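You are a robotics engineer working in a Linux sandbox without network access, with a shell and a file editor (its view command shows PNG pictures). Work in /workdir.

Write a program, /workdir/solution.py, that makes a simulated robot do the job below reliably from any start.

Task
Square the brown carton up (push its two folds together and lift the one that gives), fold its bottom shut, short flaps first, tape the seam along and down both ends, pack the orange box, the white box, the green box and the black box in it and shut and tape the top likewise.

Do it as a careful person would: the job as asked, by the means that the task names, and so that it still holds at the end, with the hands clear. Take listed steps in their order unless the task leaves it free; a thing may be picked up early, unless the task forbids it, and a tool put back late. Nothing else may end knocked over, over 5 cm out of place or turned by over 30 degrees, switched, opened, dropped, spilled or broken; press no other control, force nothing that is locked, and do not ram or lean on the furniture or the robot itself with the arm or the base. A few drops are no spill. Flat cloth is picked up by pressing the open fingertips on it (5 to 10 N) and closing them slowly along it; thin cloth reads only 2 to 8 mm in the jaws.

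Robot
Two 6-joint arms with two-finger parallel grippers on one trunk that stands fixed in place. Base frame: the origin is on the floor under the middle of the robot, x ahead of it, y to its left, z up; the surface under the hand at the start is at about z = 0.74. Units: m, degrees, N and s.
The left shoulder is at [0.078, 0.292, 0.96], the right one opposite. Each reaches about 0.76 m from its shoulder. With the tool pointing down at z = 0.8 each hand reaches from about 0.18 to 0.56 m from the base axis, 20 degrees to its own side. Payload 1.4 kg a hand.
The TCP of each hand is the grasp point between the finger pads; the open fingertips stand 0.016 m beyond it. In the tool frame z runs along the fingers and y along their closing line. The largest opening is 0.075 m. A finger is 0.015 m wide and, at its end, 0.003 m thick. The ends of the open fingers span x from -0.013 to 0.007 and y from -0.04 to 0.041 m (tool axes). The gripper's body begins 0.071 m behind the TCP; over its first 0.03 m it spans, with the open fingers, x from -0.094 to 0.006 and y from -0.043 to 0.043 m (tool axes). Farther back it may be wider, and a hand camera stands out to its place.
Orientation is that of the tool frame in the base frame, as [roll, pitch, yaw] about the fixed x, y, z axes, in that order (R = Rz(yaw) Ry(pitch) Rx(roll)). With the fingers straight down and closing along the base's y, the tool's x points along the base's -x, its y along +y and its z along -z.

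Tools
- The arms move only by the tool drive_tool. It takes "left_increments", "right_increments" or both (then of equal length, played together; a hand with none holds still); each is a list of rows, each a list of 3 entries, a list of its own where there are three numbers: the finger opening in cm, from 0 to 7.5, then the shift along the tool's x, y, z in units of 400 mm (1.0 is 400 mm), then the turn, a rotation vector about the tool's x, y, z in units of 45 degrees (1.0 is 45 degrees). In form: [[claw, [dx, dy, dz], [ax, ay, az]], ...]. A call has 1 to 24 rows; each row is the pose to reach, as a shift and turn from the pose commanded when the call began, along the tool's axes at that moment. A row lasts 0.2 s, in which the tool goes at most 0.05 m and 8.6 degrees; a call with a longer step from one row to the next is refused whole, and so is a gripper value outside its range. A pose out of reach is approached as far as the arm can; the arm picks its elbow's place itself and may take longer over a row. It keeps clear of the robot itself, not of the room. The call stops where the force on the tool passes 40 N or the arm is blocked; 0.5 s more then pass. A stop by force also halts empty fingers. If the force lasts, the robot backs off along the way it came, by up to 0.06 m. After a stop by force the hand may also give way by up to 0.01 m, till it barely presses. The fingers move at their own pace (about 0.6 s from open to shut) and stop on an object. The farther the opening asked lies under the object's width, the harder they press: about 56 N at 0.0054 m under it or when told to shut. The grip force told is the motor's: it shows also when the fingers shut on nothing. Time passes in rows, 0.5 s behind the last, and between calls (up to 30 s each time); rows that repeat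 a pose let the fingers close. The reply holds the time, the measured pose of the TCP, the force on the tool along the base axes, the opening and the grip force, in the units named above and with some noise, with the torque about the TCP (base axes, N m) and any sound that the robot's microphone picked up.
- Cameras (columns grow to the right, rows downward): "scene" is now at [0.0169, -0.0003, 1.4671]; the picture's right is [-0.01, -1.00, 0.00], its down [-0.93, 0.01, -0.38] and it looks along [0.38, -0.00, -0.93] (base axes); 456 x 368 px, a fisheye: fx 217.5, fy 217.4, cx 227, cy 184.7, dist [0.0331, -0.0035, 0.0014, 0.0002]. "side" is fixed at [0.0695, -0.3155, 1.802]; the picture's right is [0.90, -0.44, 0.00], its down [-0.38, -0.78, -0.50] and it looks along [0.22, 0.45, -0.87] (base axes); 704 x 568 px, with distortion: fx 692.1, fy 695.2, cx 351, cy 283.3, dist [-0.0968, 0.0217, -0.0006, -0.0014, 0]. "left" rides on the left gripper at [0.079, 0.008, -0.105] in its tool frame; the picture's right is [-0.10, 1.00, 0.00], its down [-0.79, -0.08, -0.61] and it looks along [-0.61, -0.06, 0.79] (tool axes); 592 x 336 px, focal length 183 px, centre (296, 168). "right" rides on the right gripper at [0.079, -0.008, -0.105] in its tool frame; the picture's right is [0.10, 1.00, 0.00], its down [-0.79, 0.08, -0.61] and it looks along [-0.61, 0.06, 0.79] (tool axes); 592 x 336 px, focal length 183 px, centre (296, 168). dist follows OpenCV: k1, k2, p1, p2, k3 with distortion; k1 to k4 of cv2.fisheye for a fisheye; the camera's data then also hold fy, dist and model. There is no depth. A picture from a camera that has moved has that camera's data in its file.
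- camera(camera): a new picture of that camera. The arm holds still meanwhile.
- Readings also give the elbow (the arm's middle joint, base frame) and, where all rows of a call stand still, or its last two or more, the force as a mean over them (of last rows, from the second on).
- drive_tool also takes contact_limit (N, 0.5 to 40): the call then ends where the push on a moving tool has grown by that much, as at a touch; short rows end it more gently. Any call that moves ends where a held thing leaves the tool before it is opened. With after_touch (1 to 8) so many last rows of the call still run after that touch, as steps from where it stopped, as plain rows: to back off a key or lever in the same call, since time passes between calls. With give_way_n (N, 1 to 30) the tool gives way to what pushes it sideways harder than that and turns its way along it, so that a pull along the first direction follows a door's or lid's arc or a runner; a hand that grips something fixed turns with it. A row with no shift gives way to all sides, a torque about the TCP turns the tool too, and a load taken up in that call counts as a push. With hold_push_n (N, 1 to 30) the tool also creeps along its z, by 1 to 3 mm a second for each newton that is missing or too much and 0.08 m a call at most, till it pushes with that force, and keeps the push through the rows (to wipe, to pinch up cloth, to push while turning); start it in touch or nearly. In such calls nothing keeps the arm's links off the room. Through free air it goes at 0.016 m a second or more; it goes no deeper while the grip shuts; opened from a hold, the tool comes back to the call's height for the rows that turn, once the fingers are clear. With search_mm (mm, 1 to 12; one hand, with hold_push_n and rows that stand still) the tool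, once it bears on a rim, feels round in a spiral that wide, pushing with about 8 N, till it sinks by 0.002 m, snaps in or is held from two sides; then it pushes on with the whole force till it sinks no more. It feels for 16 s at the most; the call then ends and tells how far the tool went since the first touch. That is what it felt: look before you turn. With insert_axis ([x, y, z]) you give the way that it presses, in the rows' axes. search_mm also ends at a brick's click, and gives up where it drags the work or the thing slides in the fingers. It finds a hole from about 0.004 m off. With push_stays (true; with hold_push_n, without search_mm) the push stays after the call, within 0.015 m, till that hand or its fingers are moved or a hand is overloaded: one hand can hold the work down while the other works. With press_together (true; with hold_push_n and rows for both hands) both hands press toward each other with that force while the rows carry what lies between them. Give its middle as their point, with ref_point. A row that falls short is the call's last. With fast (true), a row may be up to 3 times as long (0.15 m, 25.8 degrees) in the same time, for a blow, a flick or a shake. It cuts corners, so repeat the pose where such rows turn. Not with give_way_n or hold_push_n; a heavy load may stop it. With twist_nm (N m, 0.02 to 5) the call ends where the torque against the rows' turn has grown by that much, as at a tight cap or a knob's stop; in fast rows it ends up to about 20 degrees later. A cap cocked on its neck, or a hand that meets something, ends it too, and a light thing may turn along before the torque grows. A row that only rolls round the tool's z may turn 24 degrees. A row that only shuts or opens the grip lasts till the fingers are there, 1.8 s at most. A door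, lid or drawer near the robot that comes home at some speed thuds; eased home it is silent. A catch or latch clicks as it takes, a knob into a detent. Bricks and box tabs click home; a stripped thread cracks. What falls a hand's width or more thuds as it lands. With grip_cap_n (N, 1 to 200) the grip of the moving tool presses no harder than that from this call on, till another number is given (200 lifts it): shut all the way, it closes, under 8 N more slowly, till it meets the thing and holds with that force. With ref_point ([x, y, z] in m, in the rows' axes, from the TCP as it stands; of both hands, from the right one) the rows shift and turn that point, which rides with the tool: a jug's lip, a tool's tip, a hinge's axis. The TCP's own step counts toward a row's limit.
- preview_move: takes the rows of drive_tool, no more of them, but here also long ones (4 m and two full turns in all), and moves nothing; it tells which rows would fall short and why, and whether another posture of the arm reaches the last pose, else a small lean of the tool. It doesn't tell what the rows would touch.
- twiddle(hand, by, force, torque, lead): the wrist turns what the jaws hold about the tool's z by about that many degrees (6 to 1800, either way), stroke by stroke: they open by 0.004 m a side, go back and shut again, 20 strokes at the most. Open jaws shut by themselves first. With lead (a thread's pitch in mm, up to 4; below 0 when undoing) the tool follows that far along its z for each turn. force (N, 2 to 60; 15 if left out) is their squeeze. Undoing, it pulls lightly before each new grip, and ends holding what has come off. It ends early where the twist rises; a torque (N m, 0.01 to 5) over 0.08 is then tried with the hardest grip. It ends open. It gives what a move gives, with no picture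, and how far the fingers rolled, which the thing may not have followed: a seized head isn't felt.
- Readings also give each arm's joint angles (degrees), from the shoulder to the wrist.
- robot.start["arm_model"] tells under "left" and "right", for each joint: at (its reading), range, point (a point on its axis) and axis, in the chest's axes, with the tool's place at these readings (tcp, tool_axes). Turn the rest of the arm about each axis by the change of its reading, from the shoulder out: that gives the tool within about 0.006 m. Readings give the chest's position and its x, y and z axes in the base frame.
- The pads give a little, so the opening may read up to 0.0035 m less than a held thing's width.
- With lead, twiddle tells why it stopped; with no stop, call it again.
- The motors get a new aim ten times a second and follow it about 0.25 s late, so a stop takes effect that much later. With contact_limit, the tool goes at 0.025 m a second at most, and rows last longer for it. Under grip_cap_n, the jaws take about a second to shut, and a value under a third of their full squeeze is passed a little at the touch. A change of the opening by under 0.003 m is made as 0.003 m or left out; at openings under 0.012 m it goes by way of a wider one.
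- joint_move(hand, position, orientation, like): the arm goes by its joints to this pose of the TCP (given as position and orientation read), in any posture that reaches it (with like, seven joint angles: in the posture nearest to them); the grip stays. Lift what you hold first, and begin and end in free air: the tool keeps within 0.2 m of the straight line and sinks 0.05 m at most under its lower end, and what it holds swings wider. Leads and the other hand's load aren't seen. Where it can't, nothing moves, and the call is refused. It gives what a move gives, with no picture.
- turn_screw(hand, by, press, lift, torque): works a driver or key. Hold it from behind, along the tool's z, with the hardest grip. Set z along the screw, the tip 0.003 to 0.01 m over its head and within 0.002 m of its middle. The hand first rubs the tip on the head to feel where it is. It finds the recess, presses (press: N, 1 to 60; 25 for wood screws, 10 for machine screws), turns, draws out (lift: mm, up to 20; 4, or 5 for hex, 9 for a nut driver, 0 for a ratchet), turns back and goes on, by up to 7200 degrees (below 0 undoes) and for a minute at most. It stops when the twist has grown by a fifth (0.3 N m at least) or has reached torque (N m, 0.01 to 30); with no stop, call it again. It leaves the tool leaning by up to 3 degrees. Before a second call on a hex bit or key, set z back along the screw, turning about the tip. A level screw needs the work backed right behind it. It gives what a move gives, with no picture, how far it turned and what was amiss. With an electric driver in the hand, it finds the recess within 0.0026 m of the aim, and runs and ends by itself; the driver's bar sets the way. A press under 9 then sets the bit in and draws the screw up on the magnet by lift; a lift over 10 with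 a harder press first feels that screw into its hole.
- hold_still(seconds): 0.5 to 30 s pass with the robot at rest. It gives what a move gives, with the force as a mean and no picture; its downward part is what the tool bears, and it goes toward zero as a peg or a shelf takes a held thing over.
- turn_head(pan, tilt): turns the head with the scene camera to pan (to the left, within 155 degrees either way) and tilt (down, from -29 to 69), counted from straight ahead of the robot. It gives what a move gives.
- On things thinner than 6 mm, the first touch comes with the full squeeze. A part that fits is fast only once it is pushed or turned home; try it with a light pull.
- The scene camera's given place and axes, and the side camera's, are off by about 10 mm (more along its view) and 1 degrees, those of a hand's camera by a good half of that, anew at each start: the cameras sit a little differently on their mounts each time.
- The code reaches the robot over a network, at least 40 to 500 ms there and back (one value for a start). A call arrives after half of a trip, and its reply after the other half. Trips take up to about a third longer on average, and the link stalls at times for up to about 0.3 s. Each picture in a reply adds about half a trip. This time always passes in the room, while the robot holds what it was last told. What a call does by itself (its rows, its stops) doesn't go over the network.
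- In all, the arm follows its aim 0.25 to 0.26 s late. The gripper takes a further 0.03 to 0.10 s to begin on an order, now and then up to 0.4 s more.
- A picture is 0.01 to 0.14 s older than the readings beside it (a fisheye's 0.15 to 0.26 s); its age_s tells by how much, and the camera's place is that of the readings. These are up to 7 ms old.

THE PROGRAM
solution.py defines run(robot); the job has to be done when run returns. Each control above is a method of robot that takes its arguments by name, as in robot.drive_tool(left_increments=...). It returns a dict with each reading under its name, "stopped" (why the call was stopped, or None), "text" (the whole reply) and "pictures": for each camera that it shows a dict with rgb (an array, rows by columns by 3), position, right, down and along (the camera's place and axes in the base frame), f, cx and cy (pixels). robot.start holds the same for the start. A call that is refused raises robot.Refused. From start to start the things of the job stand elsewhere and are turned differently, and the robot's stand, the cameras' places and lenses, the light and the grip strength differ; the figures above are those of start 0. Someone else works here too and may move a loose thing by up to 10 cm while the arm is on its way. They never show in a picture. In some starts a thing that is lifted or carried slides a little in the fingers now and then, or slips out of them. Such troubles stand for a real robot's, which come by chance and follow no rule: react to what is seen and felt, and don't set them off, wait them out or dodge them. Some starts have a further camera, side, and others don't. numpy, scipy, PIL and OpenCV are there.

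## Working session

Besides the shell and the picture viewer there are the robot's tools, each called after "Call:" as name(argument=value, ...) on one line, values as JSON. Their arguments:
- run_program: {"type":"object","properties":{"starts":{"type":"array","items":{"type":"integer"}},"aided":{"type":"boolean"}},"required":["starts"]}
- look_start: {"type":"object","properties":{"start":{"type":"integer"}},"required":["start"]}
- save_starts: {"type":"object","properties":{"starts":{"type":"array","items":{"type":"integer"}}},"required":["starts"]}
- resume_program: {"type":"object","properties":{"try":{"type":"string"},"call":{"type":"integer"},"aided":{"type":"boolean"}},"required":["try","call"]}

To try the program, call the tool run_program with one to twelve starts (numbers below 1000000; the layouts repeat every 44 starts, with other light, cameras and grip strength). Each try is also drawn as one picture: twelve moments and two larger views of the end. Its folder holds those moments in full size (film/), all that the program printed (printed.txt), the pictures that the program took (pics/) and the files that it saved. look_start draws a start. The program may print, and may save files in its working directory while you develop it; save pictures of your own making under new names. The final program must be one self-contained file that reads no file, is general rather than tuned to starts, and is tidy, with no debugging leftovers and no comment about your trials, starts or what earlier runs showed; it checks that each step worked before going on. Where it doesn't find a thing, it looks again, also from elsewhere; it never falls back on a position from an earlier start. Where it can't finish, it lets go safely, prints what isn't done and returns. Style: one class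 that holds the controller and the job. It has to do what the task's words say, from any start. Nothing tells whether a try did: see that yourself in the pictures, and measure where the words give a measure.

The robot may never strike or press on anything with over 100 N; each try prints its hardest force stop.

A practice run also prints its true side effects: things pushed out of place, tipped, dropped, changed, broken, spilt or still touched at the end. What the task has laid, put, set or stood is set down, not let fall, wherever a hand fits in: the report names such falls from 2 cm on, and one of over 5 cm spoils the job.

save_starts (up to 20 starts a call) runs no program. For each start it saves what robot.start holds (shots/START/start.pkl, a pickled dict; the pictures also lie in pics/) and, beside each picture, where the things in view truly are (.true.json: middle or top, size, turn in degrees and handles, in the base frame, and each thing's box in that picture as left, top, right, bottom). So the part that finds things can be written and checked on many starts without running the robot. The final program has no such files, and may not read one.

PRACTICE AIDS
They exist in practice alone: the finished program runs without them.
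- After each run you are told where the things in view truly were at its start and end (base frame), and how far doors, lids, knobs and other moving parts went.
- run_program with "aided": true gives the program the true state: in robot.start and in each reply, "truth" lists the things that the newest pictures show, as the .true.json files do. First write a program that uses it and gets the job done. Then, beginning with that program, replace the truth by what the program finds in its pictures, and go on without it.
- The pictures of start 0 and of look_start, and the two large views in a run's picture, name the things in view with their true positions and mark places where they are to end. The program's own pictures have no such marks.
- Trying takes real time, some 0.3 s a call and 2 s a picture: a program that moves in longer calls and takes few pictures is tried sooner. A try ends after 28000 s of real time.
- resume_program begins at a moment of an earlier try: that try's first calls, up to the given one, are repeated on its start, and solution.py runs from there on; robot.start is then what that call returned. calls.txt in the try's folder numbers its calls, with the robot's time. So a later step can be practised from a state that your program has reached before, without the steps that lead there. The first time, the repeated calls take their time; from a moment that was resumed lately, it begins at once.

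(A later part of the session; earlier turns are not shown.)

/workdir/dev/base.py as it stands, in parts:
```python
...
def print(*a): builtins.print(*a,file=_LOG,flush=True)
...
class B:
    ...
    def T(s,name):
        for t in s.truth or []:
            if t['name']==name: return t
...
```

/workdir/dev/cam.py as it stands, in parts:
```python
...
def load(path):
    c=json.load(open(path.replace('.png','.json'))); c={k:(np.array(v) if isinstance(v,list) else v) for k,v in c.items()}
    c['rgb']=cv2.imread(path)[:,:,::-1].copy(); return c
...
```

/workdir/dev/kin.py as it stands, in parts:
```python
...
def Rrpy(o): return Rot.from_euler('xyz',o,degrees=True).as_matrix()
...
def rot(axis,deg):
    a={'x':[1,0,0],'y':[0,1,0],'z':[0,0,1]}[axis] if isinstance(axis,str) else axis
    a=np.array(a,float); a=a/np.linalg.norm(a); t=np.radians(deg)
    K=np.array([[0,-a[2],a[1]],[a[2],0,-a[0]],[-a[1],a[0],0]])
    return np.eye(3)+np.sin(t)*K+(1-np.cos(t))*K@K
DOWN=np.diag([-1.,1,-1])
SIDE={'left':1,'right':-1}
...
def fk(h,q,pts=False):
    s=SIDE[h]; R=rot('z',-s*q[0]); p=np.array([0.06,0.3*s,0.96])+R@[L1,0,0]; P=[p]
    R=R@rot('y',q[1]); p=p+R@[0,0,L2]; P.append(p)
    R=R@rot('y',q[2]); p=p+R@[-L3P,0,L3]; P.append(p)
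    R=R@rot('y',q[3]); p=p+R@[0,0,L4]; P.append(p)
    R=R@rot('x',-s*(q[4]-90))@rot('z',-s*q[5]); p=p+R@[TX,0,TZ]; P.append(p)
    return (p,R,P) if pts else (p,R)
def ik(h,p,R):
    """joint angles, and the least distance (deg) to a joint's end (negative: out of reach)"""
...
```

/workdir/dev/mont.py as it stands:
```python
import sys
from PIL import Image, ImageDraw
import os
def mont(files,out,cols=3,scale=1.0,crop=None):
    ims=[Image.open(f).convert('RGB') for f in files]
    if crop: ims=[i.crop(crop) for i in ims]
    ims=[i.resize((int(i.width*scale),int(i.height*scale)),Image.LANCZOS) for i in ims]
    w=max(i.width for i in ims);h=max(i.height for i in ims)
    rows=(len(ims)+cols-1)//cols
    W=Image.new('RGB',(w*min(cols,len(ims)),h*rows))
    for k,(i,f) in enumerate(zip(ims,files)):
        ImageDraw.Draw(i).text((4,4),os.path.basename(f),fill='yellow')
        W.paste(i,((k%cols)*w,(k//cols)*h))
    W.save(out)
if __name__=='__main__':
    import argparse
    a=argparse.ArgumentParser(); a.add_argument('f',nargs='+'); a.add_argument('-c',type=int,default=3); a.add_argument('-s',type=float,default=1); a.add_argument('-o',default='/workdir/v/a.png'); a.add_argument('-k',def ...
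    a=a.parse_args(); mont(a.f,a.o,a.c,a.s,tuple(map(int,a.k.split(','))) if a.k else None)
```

View /workdir/start0/pics/000_side.png

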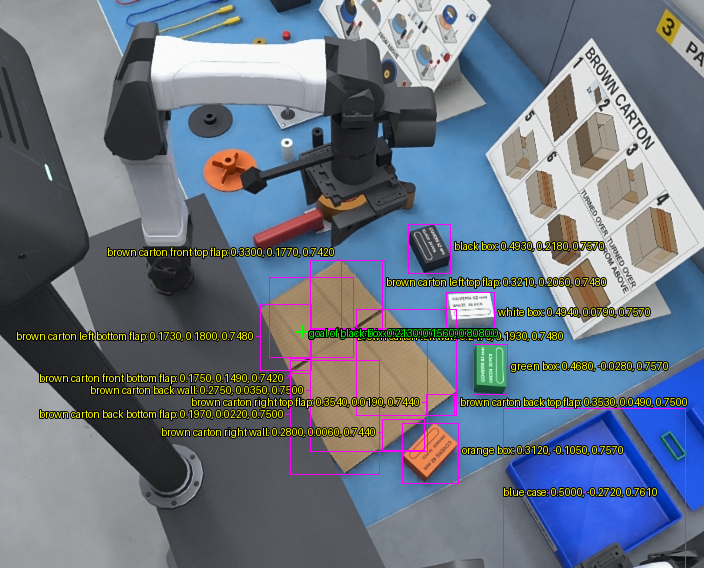

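```bash
cd /workdir; python3 dev/mont.py shots/1/pics/000_left.png shots/26/pics/000_left.png shots/5/pics/000_right.png shots/9/pics/000_left.png -c 2 -s 1.3; python3 - <<'E'
import sys; sys.path.insert(0,'dev')
from kin import *
import pickle
for st in (0,1,2,5,26):
    s=pickle.load(open(f'shots/{st}/start.pkl','rb'))
    for h in SIDE:
        c=s['pictures'][h]; R=Rrpy(s[h+'_orientation']); p=np.array(s[h+'_position'])
        print(st,h,R.T@(c['position']-p),R.T@c['right'],R.T@c['along'],c['f'],c['cx'],c['cy'],c['rgb'].shape, c.get('dist'))
    c=s['pictures']['scene']; print({k:v for k,v in c.items() if k!='rgb'}, s['head pan, tilt'], s['chest position'])
E
```

```text
0 left [ 0.0787  0.0072 -0.1049] [-0.0954  0.9954 -0.0005] [-0.6081 -0.058   0.7917] 183.2 296.0 168.0 (336, 592, 3) None
0 right [ 0.0781 -0.0082 -0.1042] [ 0.0991  0.9951 -0.0011] [-0.6081  0.0613  0.7914] 183.2 296.0 168.0 (336, 592, 3) None
{'position': array([ 0.0169, -0.0003,  1.4671]), 'right': array([-0.0057, -1.    ,  0.    ]), 'down': array([-0.9257,  0.0052, -0.3781]), 'along': array([ 0.3781, -0.0021, -0.9258]), 'f': 217.5, 'cx': 227.0, 'cy': 184.7, 'fy': 217.4, 'dist': array([ 0.0331, -0.0035,  0.0014,  0.0002]), 'model': 'fisheye', 'age_s': 0.193} [-0.3, 67.8] [-0.0, -0.0002, 0.96]
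1 left [ 0.0786  0.0085 -0.105 ] [-0.0984  0.9951  0.0004] [-0.6078 -0.0605  0.7917] 183.2 296.0 168.0 (336, 592, 3) None
1 right [ 0.0788 -0.0062 -0.1039] [ 0.0967  0.9953 -0.0002] [-0.6083  0.0592  0.7915] 183.2 296.0 168.0 (336, 592, 3) None
{'position': array([0.0124, 0.0269, 1.4681]), 'right': array([ 0.4186, -0.9082,  0.    ]), 'down': array([-0.8352, -0.385 , -0.3926]), 'along': array([ 0.3565,  0.1643, -0.9197]), 'f': 217.5, 'cx': 227.0, 'cy': 184.7, 'fy': 217.4, 'dist': array([ 0.0331, -0.0035,  0.0014,  0.0002]), 'model': 'fisheye', 'age_s': 0.22} [24.7, 66.9] [-0.0, 0.0, 0.96]
2 left [ 0.0787  0.0082 -0.1051] [-0.0983  0.9951 -0.0005] [-0.608  -0.0596  0.7918] 183.2 296.0 168.0 (336, 592, 3) None
2 right [ 0.0782 -0.007  -0.1038] [ 0.0972  0.9953 -0.0007] [-0.6079  0.0598  0.7917] 183.2 296.0 168.0 (336, 592, 3) None
{'position': array([-0.0047,  0.0454,  1.4661]), 'right': array([ 0.7389, -0.6738,  0.    ]), 'down': array([-0.628 , -0.6887, -0.3624]), 'along': array([ 0.2442,  0.2678, -0.932 ]), 'f': 217.5, 'cx': 227.0, 'cy': 184.7, 'fy': 217.4, 'dist': array([ 0.0331, -0.0035,  0.0014,  0.0002]), 'model': 'fisheye', 'age_s': 0.231} [47.6, 68.8] [-0.0, 0.0001, 0.96]
5 left [ 0.0786  0.0083 -0.1047] [-0.0958  0.9954 -0.0008] [-0.6099 -0.058   0.7903] 183.2 296.0 168.0 (336, 592, 3) None
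5 right [ 0.0789 -0.0061 -0.1039] [0.0984 0.9952 0.0004] [-0.609   0.0599  0.7909] 183.2 296.0 168.0 (336, 592, 3) None
{'position': array([ 0.0248, -0.0263,  1.4777]), 'right': array([-0.347 , -0.9379,  0.    ]), 'down': array([-0.8042,  0.2975, -0.5145]), 'along': array([ 0.4825, -0.1785, -0.8575]), 'f': 217.5, 'cx': 227.0, 'cy': 184.7, 'fy': 217.4, 'dist': array([ 0.0331, -0.0035,  0.0014,  0.0002]), 'model': 'fisheye', 'age_s': 0.184} [-20.3, 59.0] [0.0, 0.0002, 0.9602]
26 left [ 0.0796  0.0083 -0.105 ] [-0.0969  0.9953  0.0007] [-0.6104 -0.0601  0.7898] 183.2 296.0 168.0 (336, 592, 3) None
26 right [ 0.0797 -0.0066 -0.1038] [ 0.0985  0.9952 -0.0001] [-0.6088  0.0603  0.791 ] 183.2 296.0 168.0 (336, 592, 3) None
{'position': array([0.0275, 0.0313, 1.4823]), 'right': array([ 0.3924, -0.9198,  0.    ]), 'down': array([-0.7592, -0.3239, -0.5645]), 'along': array([ 0.5192,  0.2215, -0.8255]), 'f': 217.5, 'cx': 227.0, 'cy': 184.7, 'fy': 217.4, 'dist': array([ 0.0331, -0.0035,  0.0014,  0.0002]), 'model': 'fisheye', 'age_s': 0.189} [23.1, 55.6] [-0.0001, -0.0, 0.9601]
```

View /workdir/v/a.png

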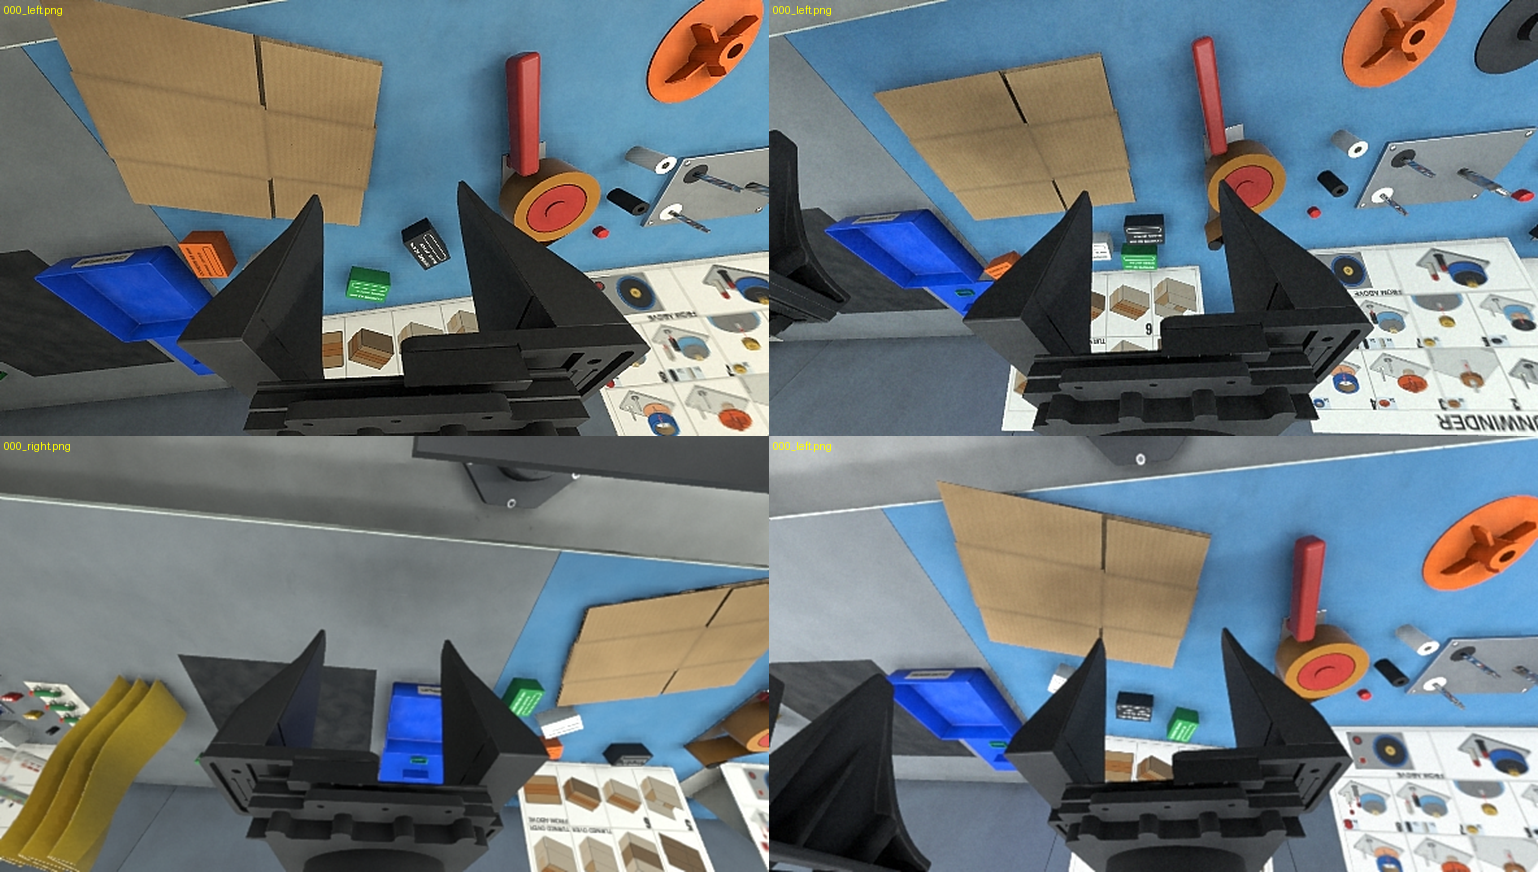

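```bash
cd /workdir; cat dev/fith.py | head -20; python3 - <<'E'
import sys; sys.path.insert(0,'dev')
from kin import *
import pickle
D=pickle.load(open('runs/033_start1/data.pkl','rb'))
print(D[0].keys(), D[0]['pic'].keys() if 'pic' in D[0] else None)
for h in SIDE:
    out=[]
    for x in D:
        if x['h']!=h: continue
        c=x.get('pic') or x.get('cam'); p,R=fk(h,np.delete(x['q'],2))
        out.append(np.r_[R.T@(c['position']-p)*1000,R.T@c['right'],R.T@c['down'],R.T@c['along']])
    out=np.array(out); print(h,out.mean(0),out.std(0))
E
```

```text
import sys; sys.path.insert(0,'/workdir/dev')
from kin import *
import pickle,glob
from scipy.optimize import least_squares
D=pickle.load(open(glob.glob(f'runs/{sys.argv[1]}*/data.pkl')[0],'rb'))
def grav(h,q):
    def U(q):
        p,R,P=fk(h,q,True)
        return 9.81*(1.2*(P[0][2]+P[1][2])/2+0.9*(P[1][2]+P[2][2])/2+0.45*P[2][2]+0.45*P[3][2]+0.75*(p+R@[-0.03,0,-0.09])[2])
    return np.array([-(U(q+np.eye(6)[i]*0.01)-U(q))/np.radians(0.01) for i in range(6)])
for h in SIDE:
    d=[x for x in D if x['h']==h]
    Q=np.array([np.delete(x['q'],2) for x in d]); B=np.array([x['box']['centre'] for x in d]); G=np.array([grav(h,q) for q in Q])
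    yaw=np.array([x['box']['yaw'] for x in d]); tilt=np.array([x['box']['tilt'] for x in d])
    print(h,'fk check',np.abs(np.array([fk(h,q)[0] for q in Q])-[x['p'] for x in d]).max(), 'grav range',G.min(0).round(2),G.max(0).round(2))
    for name,use in [('off',range(6)),('joint',range(12)),('grav',range(17)),('sign',list(range(12))+list(range(17,22))),('all',range(22))]:
        use=list(use)
        def res(v,full=False):
            x=np.zeros(22); x[4]=-0.17; x[use]=v; out=[]
            for q,b,g,yw,tl in zip(Q,B,G,yaw,tilt):
dict_keys(['h', 'q', 'p', 'o', 'box', 'w', 'cam']) None
left [  78.9772    7.916  -105.0437   -0.097     0.9953    0.0001   -0.7876   -0.0767   -0.6114   -0.6085   -0.0593    0.7913] [0.5385 0.4979 0.2228 0.0009 0.0001 0.0018 0.0006 0.0012 0.0009 0.0008 0.0016 0.0007]
right [  79.2778   -7.2272 -103.4436    0.0963    0.9954    0.0003   -0.7877    0.0764   -0.6113   -0.6085    0.0586    0.7914] [0.5487 0.48   0.2731 0.0009 0.0001 0.0012 0.0006 0.0011 0.0008 0.0008 0.001  0.0006]
```

```bash
cd /workdir; python3 - <<'E'
import sys; sys.path.insert(0,'dev')
from kin import *
import json,glob
for run in ('033','018','020'):
  for f in glob.glob(f'runs/{run}*/calls.jsonl'):
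    print(f); prev={}; n=0
    for l in open(f):
        d=json.loads(l); r=d['r']
        for h,(p,R) in d['cmd'].items():
            qc=ik(h,p,np.array(R))[0]; q=ik(h,r[h+'_position'],Rrpy(r[h+'_orientation']))[0]
            if h in prev and h=='left' and n<(26 if run=='033' else 9):
                print(d['tag'][:6].ljust(6),'dq',(qc-prev[h]).round(0),'err',(q-qc).round(2),'q',q.round(0)); n+=1
            prev[h]=qc
E
```

```text
runs/033_start1/calls.jsonl
swing  dq [ 40.  68. -57.  -5.  24.  65.] err [ 0.06 -0.48  0.62 -0.57 -0.89 -1.56] q [13. 47. 64. 61. 95. 37.]
       dq [  0.   7.  10. -18.   0.   0.] err [ 0.02 -0.35  0.22  0.26 -0.48 -0.55] q [13. 54. 74. 44. 96. 38.]
       dq [0. 0. 0. 0. 0. 0.] err [ 0.09 -0.23  0.12  0.04 -0.42 -0.41] q [13. 54. 74. 44. 96. 38.]
       dq [  0.  -8. -14.  22.   0.   0.] err [ 0.14  0.32  0.68 -1.   -0.33 -0.35] q [13. 47. 61. 64. 96. 38.]
swing  dq [-30. -15.  53. -13. -62.  34.] err [ 0.19  0.64 -0.65  0.64  1.87 -0.84] q [-16.  32. 112.  53.  36.  72.]
swing  dq [ 36. -20.  15. -48.  20. -58.] err [-0.24  0.51 -0.43  1.63 -0.78  0.62] q [ 19.  12. 127.   5.  54.  16.]
swing  dq [  7.  12. -12. -27.  -1.  16.] err [-0.07 -0.4  -0.73  3.12  0.68 -1.36] q [ 26.  23. 115. -20.  54.  30.]
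swing  dq [ 1.  3. -1. 14. -5.  9.] err [ 0.03 -0.12 -0.48 -0.37  1.26 -1.41] q [ 27.  26. 114. -10.  49.  39.]
swing  dq [ -0.   1. -46.  74.  50. -16.] err [-0.03 -0.09  0.54 -1.87 -1.    0.73] q [27. 27. 69. 62. 97. 25.]
swing  dq [ -9. -30.  46. -13. -39.  -1.] err [-0.25  0.38 -0.38  1.11  1.04 -0.06] q [ 18.  -3. 114.  52.  59.  22.]
swing  dq [-21.  18.  25. -53. -18.  76.] err [ 0.18 -0.02 -0.37  1.62  1.55 -1.48] q [ -2.  15. 138.  -1.  41.  97.]
swing  dq [  46.  -29.    7.   15.   73. -139.] err [ 0.07  0.2  -0.14 -0.21 -0.92  1.31] q [ 44. -14. 146.  13. 112. -39.]
swing  dq [-10.  47. -74.  36.  -8.  87.] err [-0.09 -0.07  0.02 -0.73  0.3  -1.83] q [ 34.  32.  72.  49. 106.  45.]
swing  dq [-33. -31.  52. -30. -29.  58.] err [ 0.31  0.2  -0.13  1.54  1.55 -1.46] q [  2.   1. 123.  20.  78. 103.]
swing  dq [  9.  -4.   5.  22.  -7. -86.] err [ 0.03  0.54 -0.23 -0.93  0.95  1.49] q [ 11.  -2. 129.  40.  70.  20.]
swing  dq [ 41.  19. -18.  -9.  22. -54.] err [-0.1  -0.23  0.5   0.44 -0.87  0.89] q [ 52.  16. 111.  32.  91. -34.]
swing  dq [-34. -31.  23. -18. -15.  54.] err [ 0.15  0.1   0.18  1.13  1.05 -1.55] q [ 18. -15. 134.  15.  78.  18.]
swing  dq [ 24.  35. -33.  -2.  34.  -1.] err [-0.03 -0.1  -0.15  1.29 -1.8   0.46] q [ 42.  20. 100.  13. 109.  18.]
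swing  dq [ -4.  -7.   2.  24. -53.  24.] err [ 0.26  0.44  0.11 -1.24  2.03 -0.89] q [ 38.  14. 103.  35.  59.  41.]
swing  dq [  -8.  -28.   42.  -37.   19. -115.] err [ 0.06  0.05 -0.01  1.77 -0.65  1.44] q [ 30. -14. 145.   1.  76. -71.]
swing  dq [ 16.  45. -59.  51.  10.  20.] err [ 0.   -0.38  0.71 -1.8  -0.91 -0.99] q [ 46.  30.  86.  49.  86. -53.]
swing  dq [-15. -51.  50. -39. -21.  -7.] err [0.19 0.43 0.12 1.66 1.03 0.82] q [ 31. -20. 135.  14.  67. -59.]
swing  dq [-13.  39. -41.  33.  23. 142.] err [ 0.47  0.1  -0.1  -0.51 -0.27 -1.4 ] q [18. 19. 94. 44. 89. 81.]
swing  dq [-1.  3. -3.  3.  2. 12.] err [ 0.24 -0.35  0.4  -0.74 -0.48 -1.42] q [17. 22. 91. 47. 90. 93.]
swing  dq [ 24. -41.  45. -23.   7.  14.] err [-0.24  0.2   0.17  1.18 -0.58 -0.66] q [ 40. -19. 136.  26.  97. 107.]
swing  dq [-57.  51. -22.  27. -63. -35.] err [-0.13 -0.05 -0.07 -1.05  2.38  0.7 ] q [-17.  31. 113.  51.  37.  74.]
runs/018_start26/calls.jsonl
       dq [-0.  6.  3. -9.  0. -0.] err [ 0.07 -0.49  0.23  0.36 -0.45  0.63] q [ 18.  35. 111.  29.  75.  18.]
       dq [ 0.  3.  1. -4.  0.  0.] err [ 0.13 -0.7  -0.17  1.11 -0.71  0.61] q [ 18.  38. 111.  26.  75.  18.]
       dq [-0. -1. -0.  1.  0. -0.] err [ 0.12  0.06  0.16 -0.25 -0.52  0.68] q [ 18.  38. 111.  26.  75.  18.]
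       dq [ 2.  1. -1. -1. -1.  3.] err [-0.21 -0.21  0.07  0.6   0.72 -0.77] q [ 20.  38. 110.  26.  75.  19.]
fix    dq [ 0.  0.  0. -0.  0.  0.] err [-0.16 -0.31 -0.    0.87  0.69 -0.72] q [ 20.  38. 110.  26.  75.  19.]
       dq [ 0. -0. -0. -2. -4.  1.] err [-0.35  0.05  0.01  2.59  4.51 -1.69] q [ 20.  38. 110.  26.  75.  19.]
fix    dq [ 0.  0.  0. -0.  0.  0.] err [-0.32 -0.11 -0.15  3.04  4.57 -1.66] q [ 20.  39. 110.  26.  75.  19.]
fix    dq [ 0.  0.  0. -0.  0.  0.] err [-0.36 -0.31 -0.15  3.25  4.57 -1.7 ] q [ 20.  39. 110.  26.  75.  19.]
       dq [  7. -10.  18. -18.   6.  28.] err [-0.45  0.08  0.09  3.4   4.58 -2.39] q [ 27.  29. 128.   9.  80.  47.]
runs/020_start26/calls.jsonl
       dq [ 2.  0. -1. -1. -0.  2.] err [-0.08 -0.08 -0.06  0.32 -0.09 -0.19] q [ 20.  39. 113.  19.  66.  22.]
       dq [ 1.  0. -0. -3. -5.  2.] err [-0.46 -0.06 -0.06  3.19  4.36 -1.82] q [ 21.  39. 113.  18.  66.  22.]
       dq [0. 0. 0. 0. 0. 0.] err [-0.43 -0.05 -0.07  3.19  4.37 -1.79] q [ 21.  39. 113.  18.  66.  22.]
       dq [ 0. -0. -0. -2. -3.  1.] err [-0.57 -0.04  0.1   4.66  6.88 -2.55] q [ 21.  39. 113.  18.  66.  22.]
       dq [ 0. -0. -0. -2. -3.  1.] err [-0.73 -0.07  0.41  5.99  9.42 -2.9 ] q [ 21.  39. 113.  18.  65.  23.]
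       dq [ 0. -0. -0. -2. -3.  1.] err [-0.87 -0.13  0.57  7.55 11.93 -3.66] q [ 21.  39. 113.  17.  65.  23.]
       dq [ 0. -0. -0. -2. -3.  1.] err [-1.21 -0.07  0.68  9.52 15.   -4.42] q [ 21.  39. 113.  17.  65.  23.]
```

```bash
cd /workdir; cat dev/lay.py | head -12; python3 - <<'E'
import sys; sys.path.insert(0,'dev')
from kin import *
import json,glob
def truth(st):
    out={}
    for f in glob.glob(f'/workdir/shots/{st}/pics/*.true.json'):
        for t in json.load(open(f))['things']: out[t['name']]=t
    return out
C=[]
for st in range(44):
    T=truth(st); t=T.get('brown carton back wall'); a=np.array(t['axis']); a*=np.sign(a[0])
    C.append(np.array(t['pivot'])+0.16*np.array([-a[1],a[0],0]))
C=np.array(C); print(C.min(0),C.max(0))
for lean,tilt,roll in [(0,10,0),(0,20,0),(0,35,0),(0,45,0),(30,25,-50),(30,25,0),(30,25,50),(-30,25,50),(-30,25,0),(-30,25,-50),(0,30,80),(0,30,-80),(40,20,0),(-40,20,0),(40,15,-60)]:
    ok=[];Q=[];P=[]
    for c in C:
        for h,s in SIDE.items():
            hd=np.degrees(np.arctan2(c[1]-0.3*s,c[0]-0.06))
            R=rot('z',hd)@rot('y',-tilt)@rot('x',-s*lean)@rot('z',s*roll)@DOWN
            p=c-R@[-0.02,0,0]; p=p+R[:,2]*(0.94-p[2])/R[2,2]
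            q,m=ik(h,p,R); ok.append(m); Q.append(q); P.append(p+R@[0.079,0,-0.105])
    ok=np.array(ok); print(lean,tilt,roll,(ok>2).mean().round(2),np.median(Q,0).round(0),np.min(Q,0).round(0),np.max(Q,0).round(0),np.min(P,0).round(2))
E
```

```text
import sys; sys.path.insert(0,'/workdir/dev')
from kin import *; from cam import *
import glob
def truth(st):
    T={}
    for f in sorted(glob.glob(f'/workdir/shots/{st}/pics/*.true.json')):
        t=json.load(open(f)); t=t if isinstance(t,list) else t.get('things',t)
        for x in t: T[x['name']]=x
    return T
if __name__=='__main__':
    ims=[]
    for st in range(int(sys.argv[1]),int(sys.argv[2])):Traceback (most recent call last):
  File "<stdin>", line 11, in <module>
TypeError: 'NoneType' object is not subscriptable
```

```bash
cd /workdir; cat > dev/tr.py <<'E'
import json,glob,numpy as np
def truth(st):
    out={}
    for f in sorted(glob.glob(f'/workdir/shots/{st}/pics/*.true.json')):
        for t in json.load(open(f))['things']: out[t['name']]=t
    return out
def flat_true(T):
    """centre xy and yaw of the flat carton"""
    if isinstance(T,list): T={t['name']:t for t in T}
    off={'back wall':-0.065,'front wall':0.065,'left wall':0.095,'right wall':-0.095}; out=[]
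    for n,o in off.items():
        t=T.get('brown carton '+n)
        if t:
            a=np.array(t['axis']); a=a*np.sign(a[0]); yaw=np.arctan2(a[1],a[0])
            out.append(np.r_[np.array(t['centre'][:2])-o*np.array([-np.sin(yaw),np.cos(yaw)]),np.degrees(yaw)])
    return np.mean(out,0) if out else None
E
python3 - <<'E'
import sys; sys.path.insert(0,'dev')
from kin import *
from tr import *
C=[flat_true(truth(st)) for st in range(44)]; print([i for i,c in enumerate(C) if c is None])
C=np.array([np.r_[c[:2],0.745] for c in C if c is not None]); print(C.min(0),C.max(0))
for lean,tilt,roll in [(0,10,0),(0,20,0),(0,35,0),(0,45,0),(30,25,-50),(30,25,0),(30,25,50),(-30,25,50),(-30,25,0),(-30,25,-50),(0,30,80),(0,30,-80),(40,20,0),(-40,20,0),(40,15,-60)]:
    ok=[];Q=[];P=[]
    for c in C:
        for h,s in SIDE.items():
            hd=np.degrees(np.arctan2(c[1]-0.3*s,c[0]-0.06))
            R=rot('z',hd)@rot('y',-tilt)@rot('x',-s*lean)@rot('z',s*roll)@DOWN
            p=c-R@[-0.02,0,0]; p=p+R[:,2]*(0.94-p[2])/R[2,2]
            q,m=ik(h,p,R); ok.append(m); Q.append(q); P.append(p+R@[0.079,0,-0.105])
    ok=np.array(ok); print(lean,tilt,roll,(ok>2).mean().round(2),np.median(Q,0).round(0),np.min(Q,0).round(0),np.max(Q,0).round(0),np.min(P,0).round(2))
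E
```

```text
[37]
[ 0.2634 -0.0748  0.745 ] [0.4804 0.17   0.745 ]
0 10 0 0.92 [42. 28. 78. 64. 90. -0.] [21. -8. 14. 57. 90. -0.] [ 63.  66. 120.  92.  90.   0.] [ 0.16 -0.16  1.03]
0 20 0 1.0 [ 42.  10. 102.  48.  90.   0.] [ 21. -27.  55.  46.  90.  -0.] [ 63.  43. 134.  62.  90.   0.] [ 0.12 -0.19  1.01]
0 35 0 1.0 [ 42. -18. 133.  30.  90.  -0.] [ 21. -63. 105.  27.  90.  -0.] [ 63.  12. 148.  60.  90.   0.] [ 0.06 -0.24  0.98]
0 45 0 0.95 [ 42. -45. 150.  30.  90.  -0.] [-148.  -80.  131.   13.   90.   -0.] [ 63.  -8. 153. 128.  90. 180.] [ 0.01 -0.29  0.96]
30 25 -50 0.99 [  9.  20.  92.  67.  52. -90.] [ -21.   -1.   47.   66.   52. -117.] [ 31.  48. 117.  78.  54. -78.] [ 0.3  -0.38  0.97]
30 25 0 1.0 [  8.  24.  88.  67.  52. -40.] [-22.   3.  34.  66.  52. -66.] [ 31.  57. 115.  81.  54. -29.] [ 0.22 -0.35  0.99]
30 25 50 1.0 [ 7. 27. 89. 64. 52.  8.] [-23.   7.  38.  63.  52. -17.] [ 30.  57. 116.  77.  54.  20.] [ 0.2  -0.28  1.03]
-30 25 50 0.99 [ 77.  20.  92.  67. 128.  90.] [ 61.  -1.  47.  66. 126.  78.] [100.  48. 117.  78. 128. 117.] [-0.04 -0.11  0.97]
-30 25 0 1.0 [ 78.  24.  88.  67. 128.  40.] [ 62.   3.  34.  66. 126.  29.] [ 99.  57. 115.  81. 128.  66.] [-0.02 -0.07  0.99]
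-30 25 -50 1.0 [ 79.  27.  89.  64. 128.  -8.] [ 63.   7.  38.  63. 126. -20.] [100.  57. 116.  77. 128.  17.] [ 0.04 -0.11  1.03]
0 30 80 1.0 [ 37.  -9. 129.  31.  87.  75.] [ 13. -53.  97.  30.  83.  68.] [ 58.  19. 149.  55.  88.  77.] [ 0.07 -0.1   1.02]
0 30 -80 1.0 [ 49.  -9. 129.  31.  93. -75.] [ 28. -53.  97.  30.  92. -77.] [ 68.  19. 149.  55.  97. -68.] [ 0.2  -0.26  1.02]
40 20 0 0.0 [  4.  51.  49.  96.  48. -52.] [-26.  26.  14.  91.  47. -73.] [ 26.  71.  91. 110.  55. -41.] [ 0.28 -0.39  0.99]
-40 20 0 0.0 [ 83.  51.  49.  96. 132.  52.] [ 67.  26.  14.  91. 125.  41.] [102.  71.  91. 110. 133.  73.] [-0.05 -0.1   0.99]
40 15 -60 0.0 [   6.   53.   41.  103.   51. -108.] [ -23.   24.   14.   94.   49. -127.] [ 28.  70.  90. 115.  57. -98.] [ 0.39 -0.4   0.96]
```

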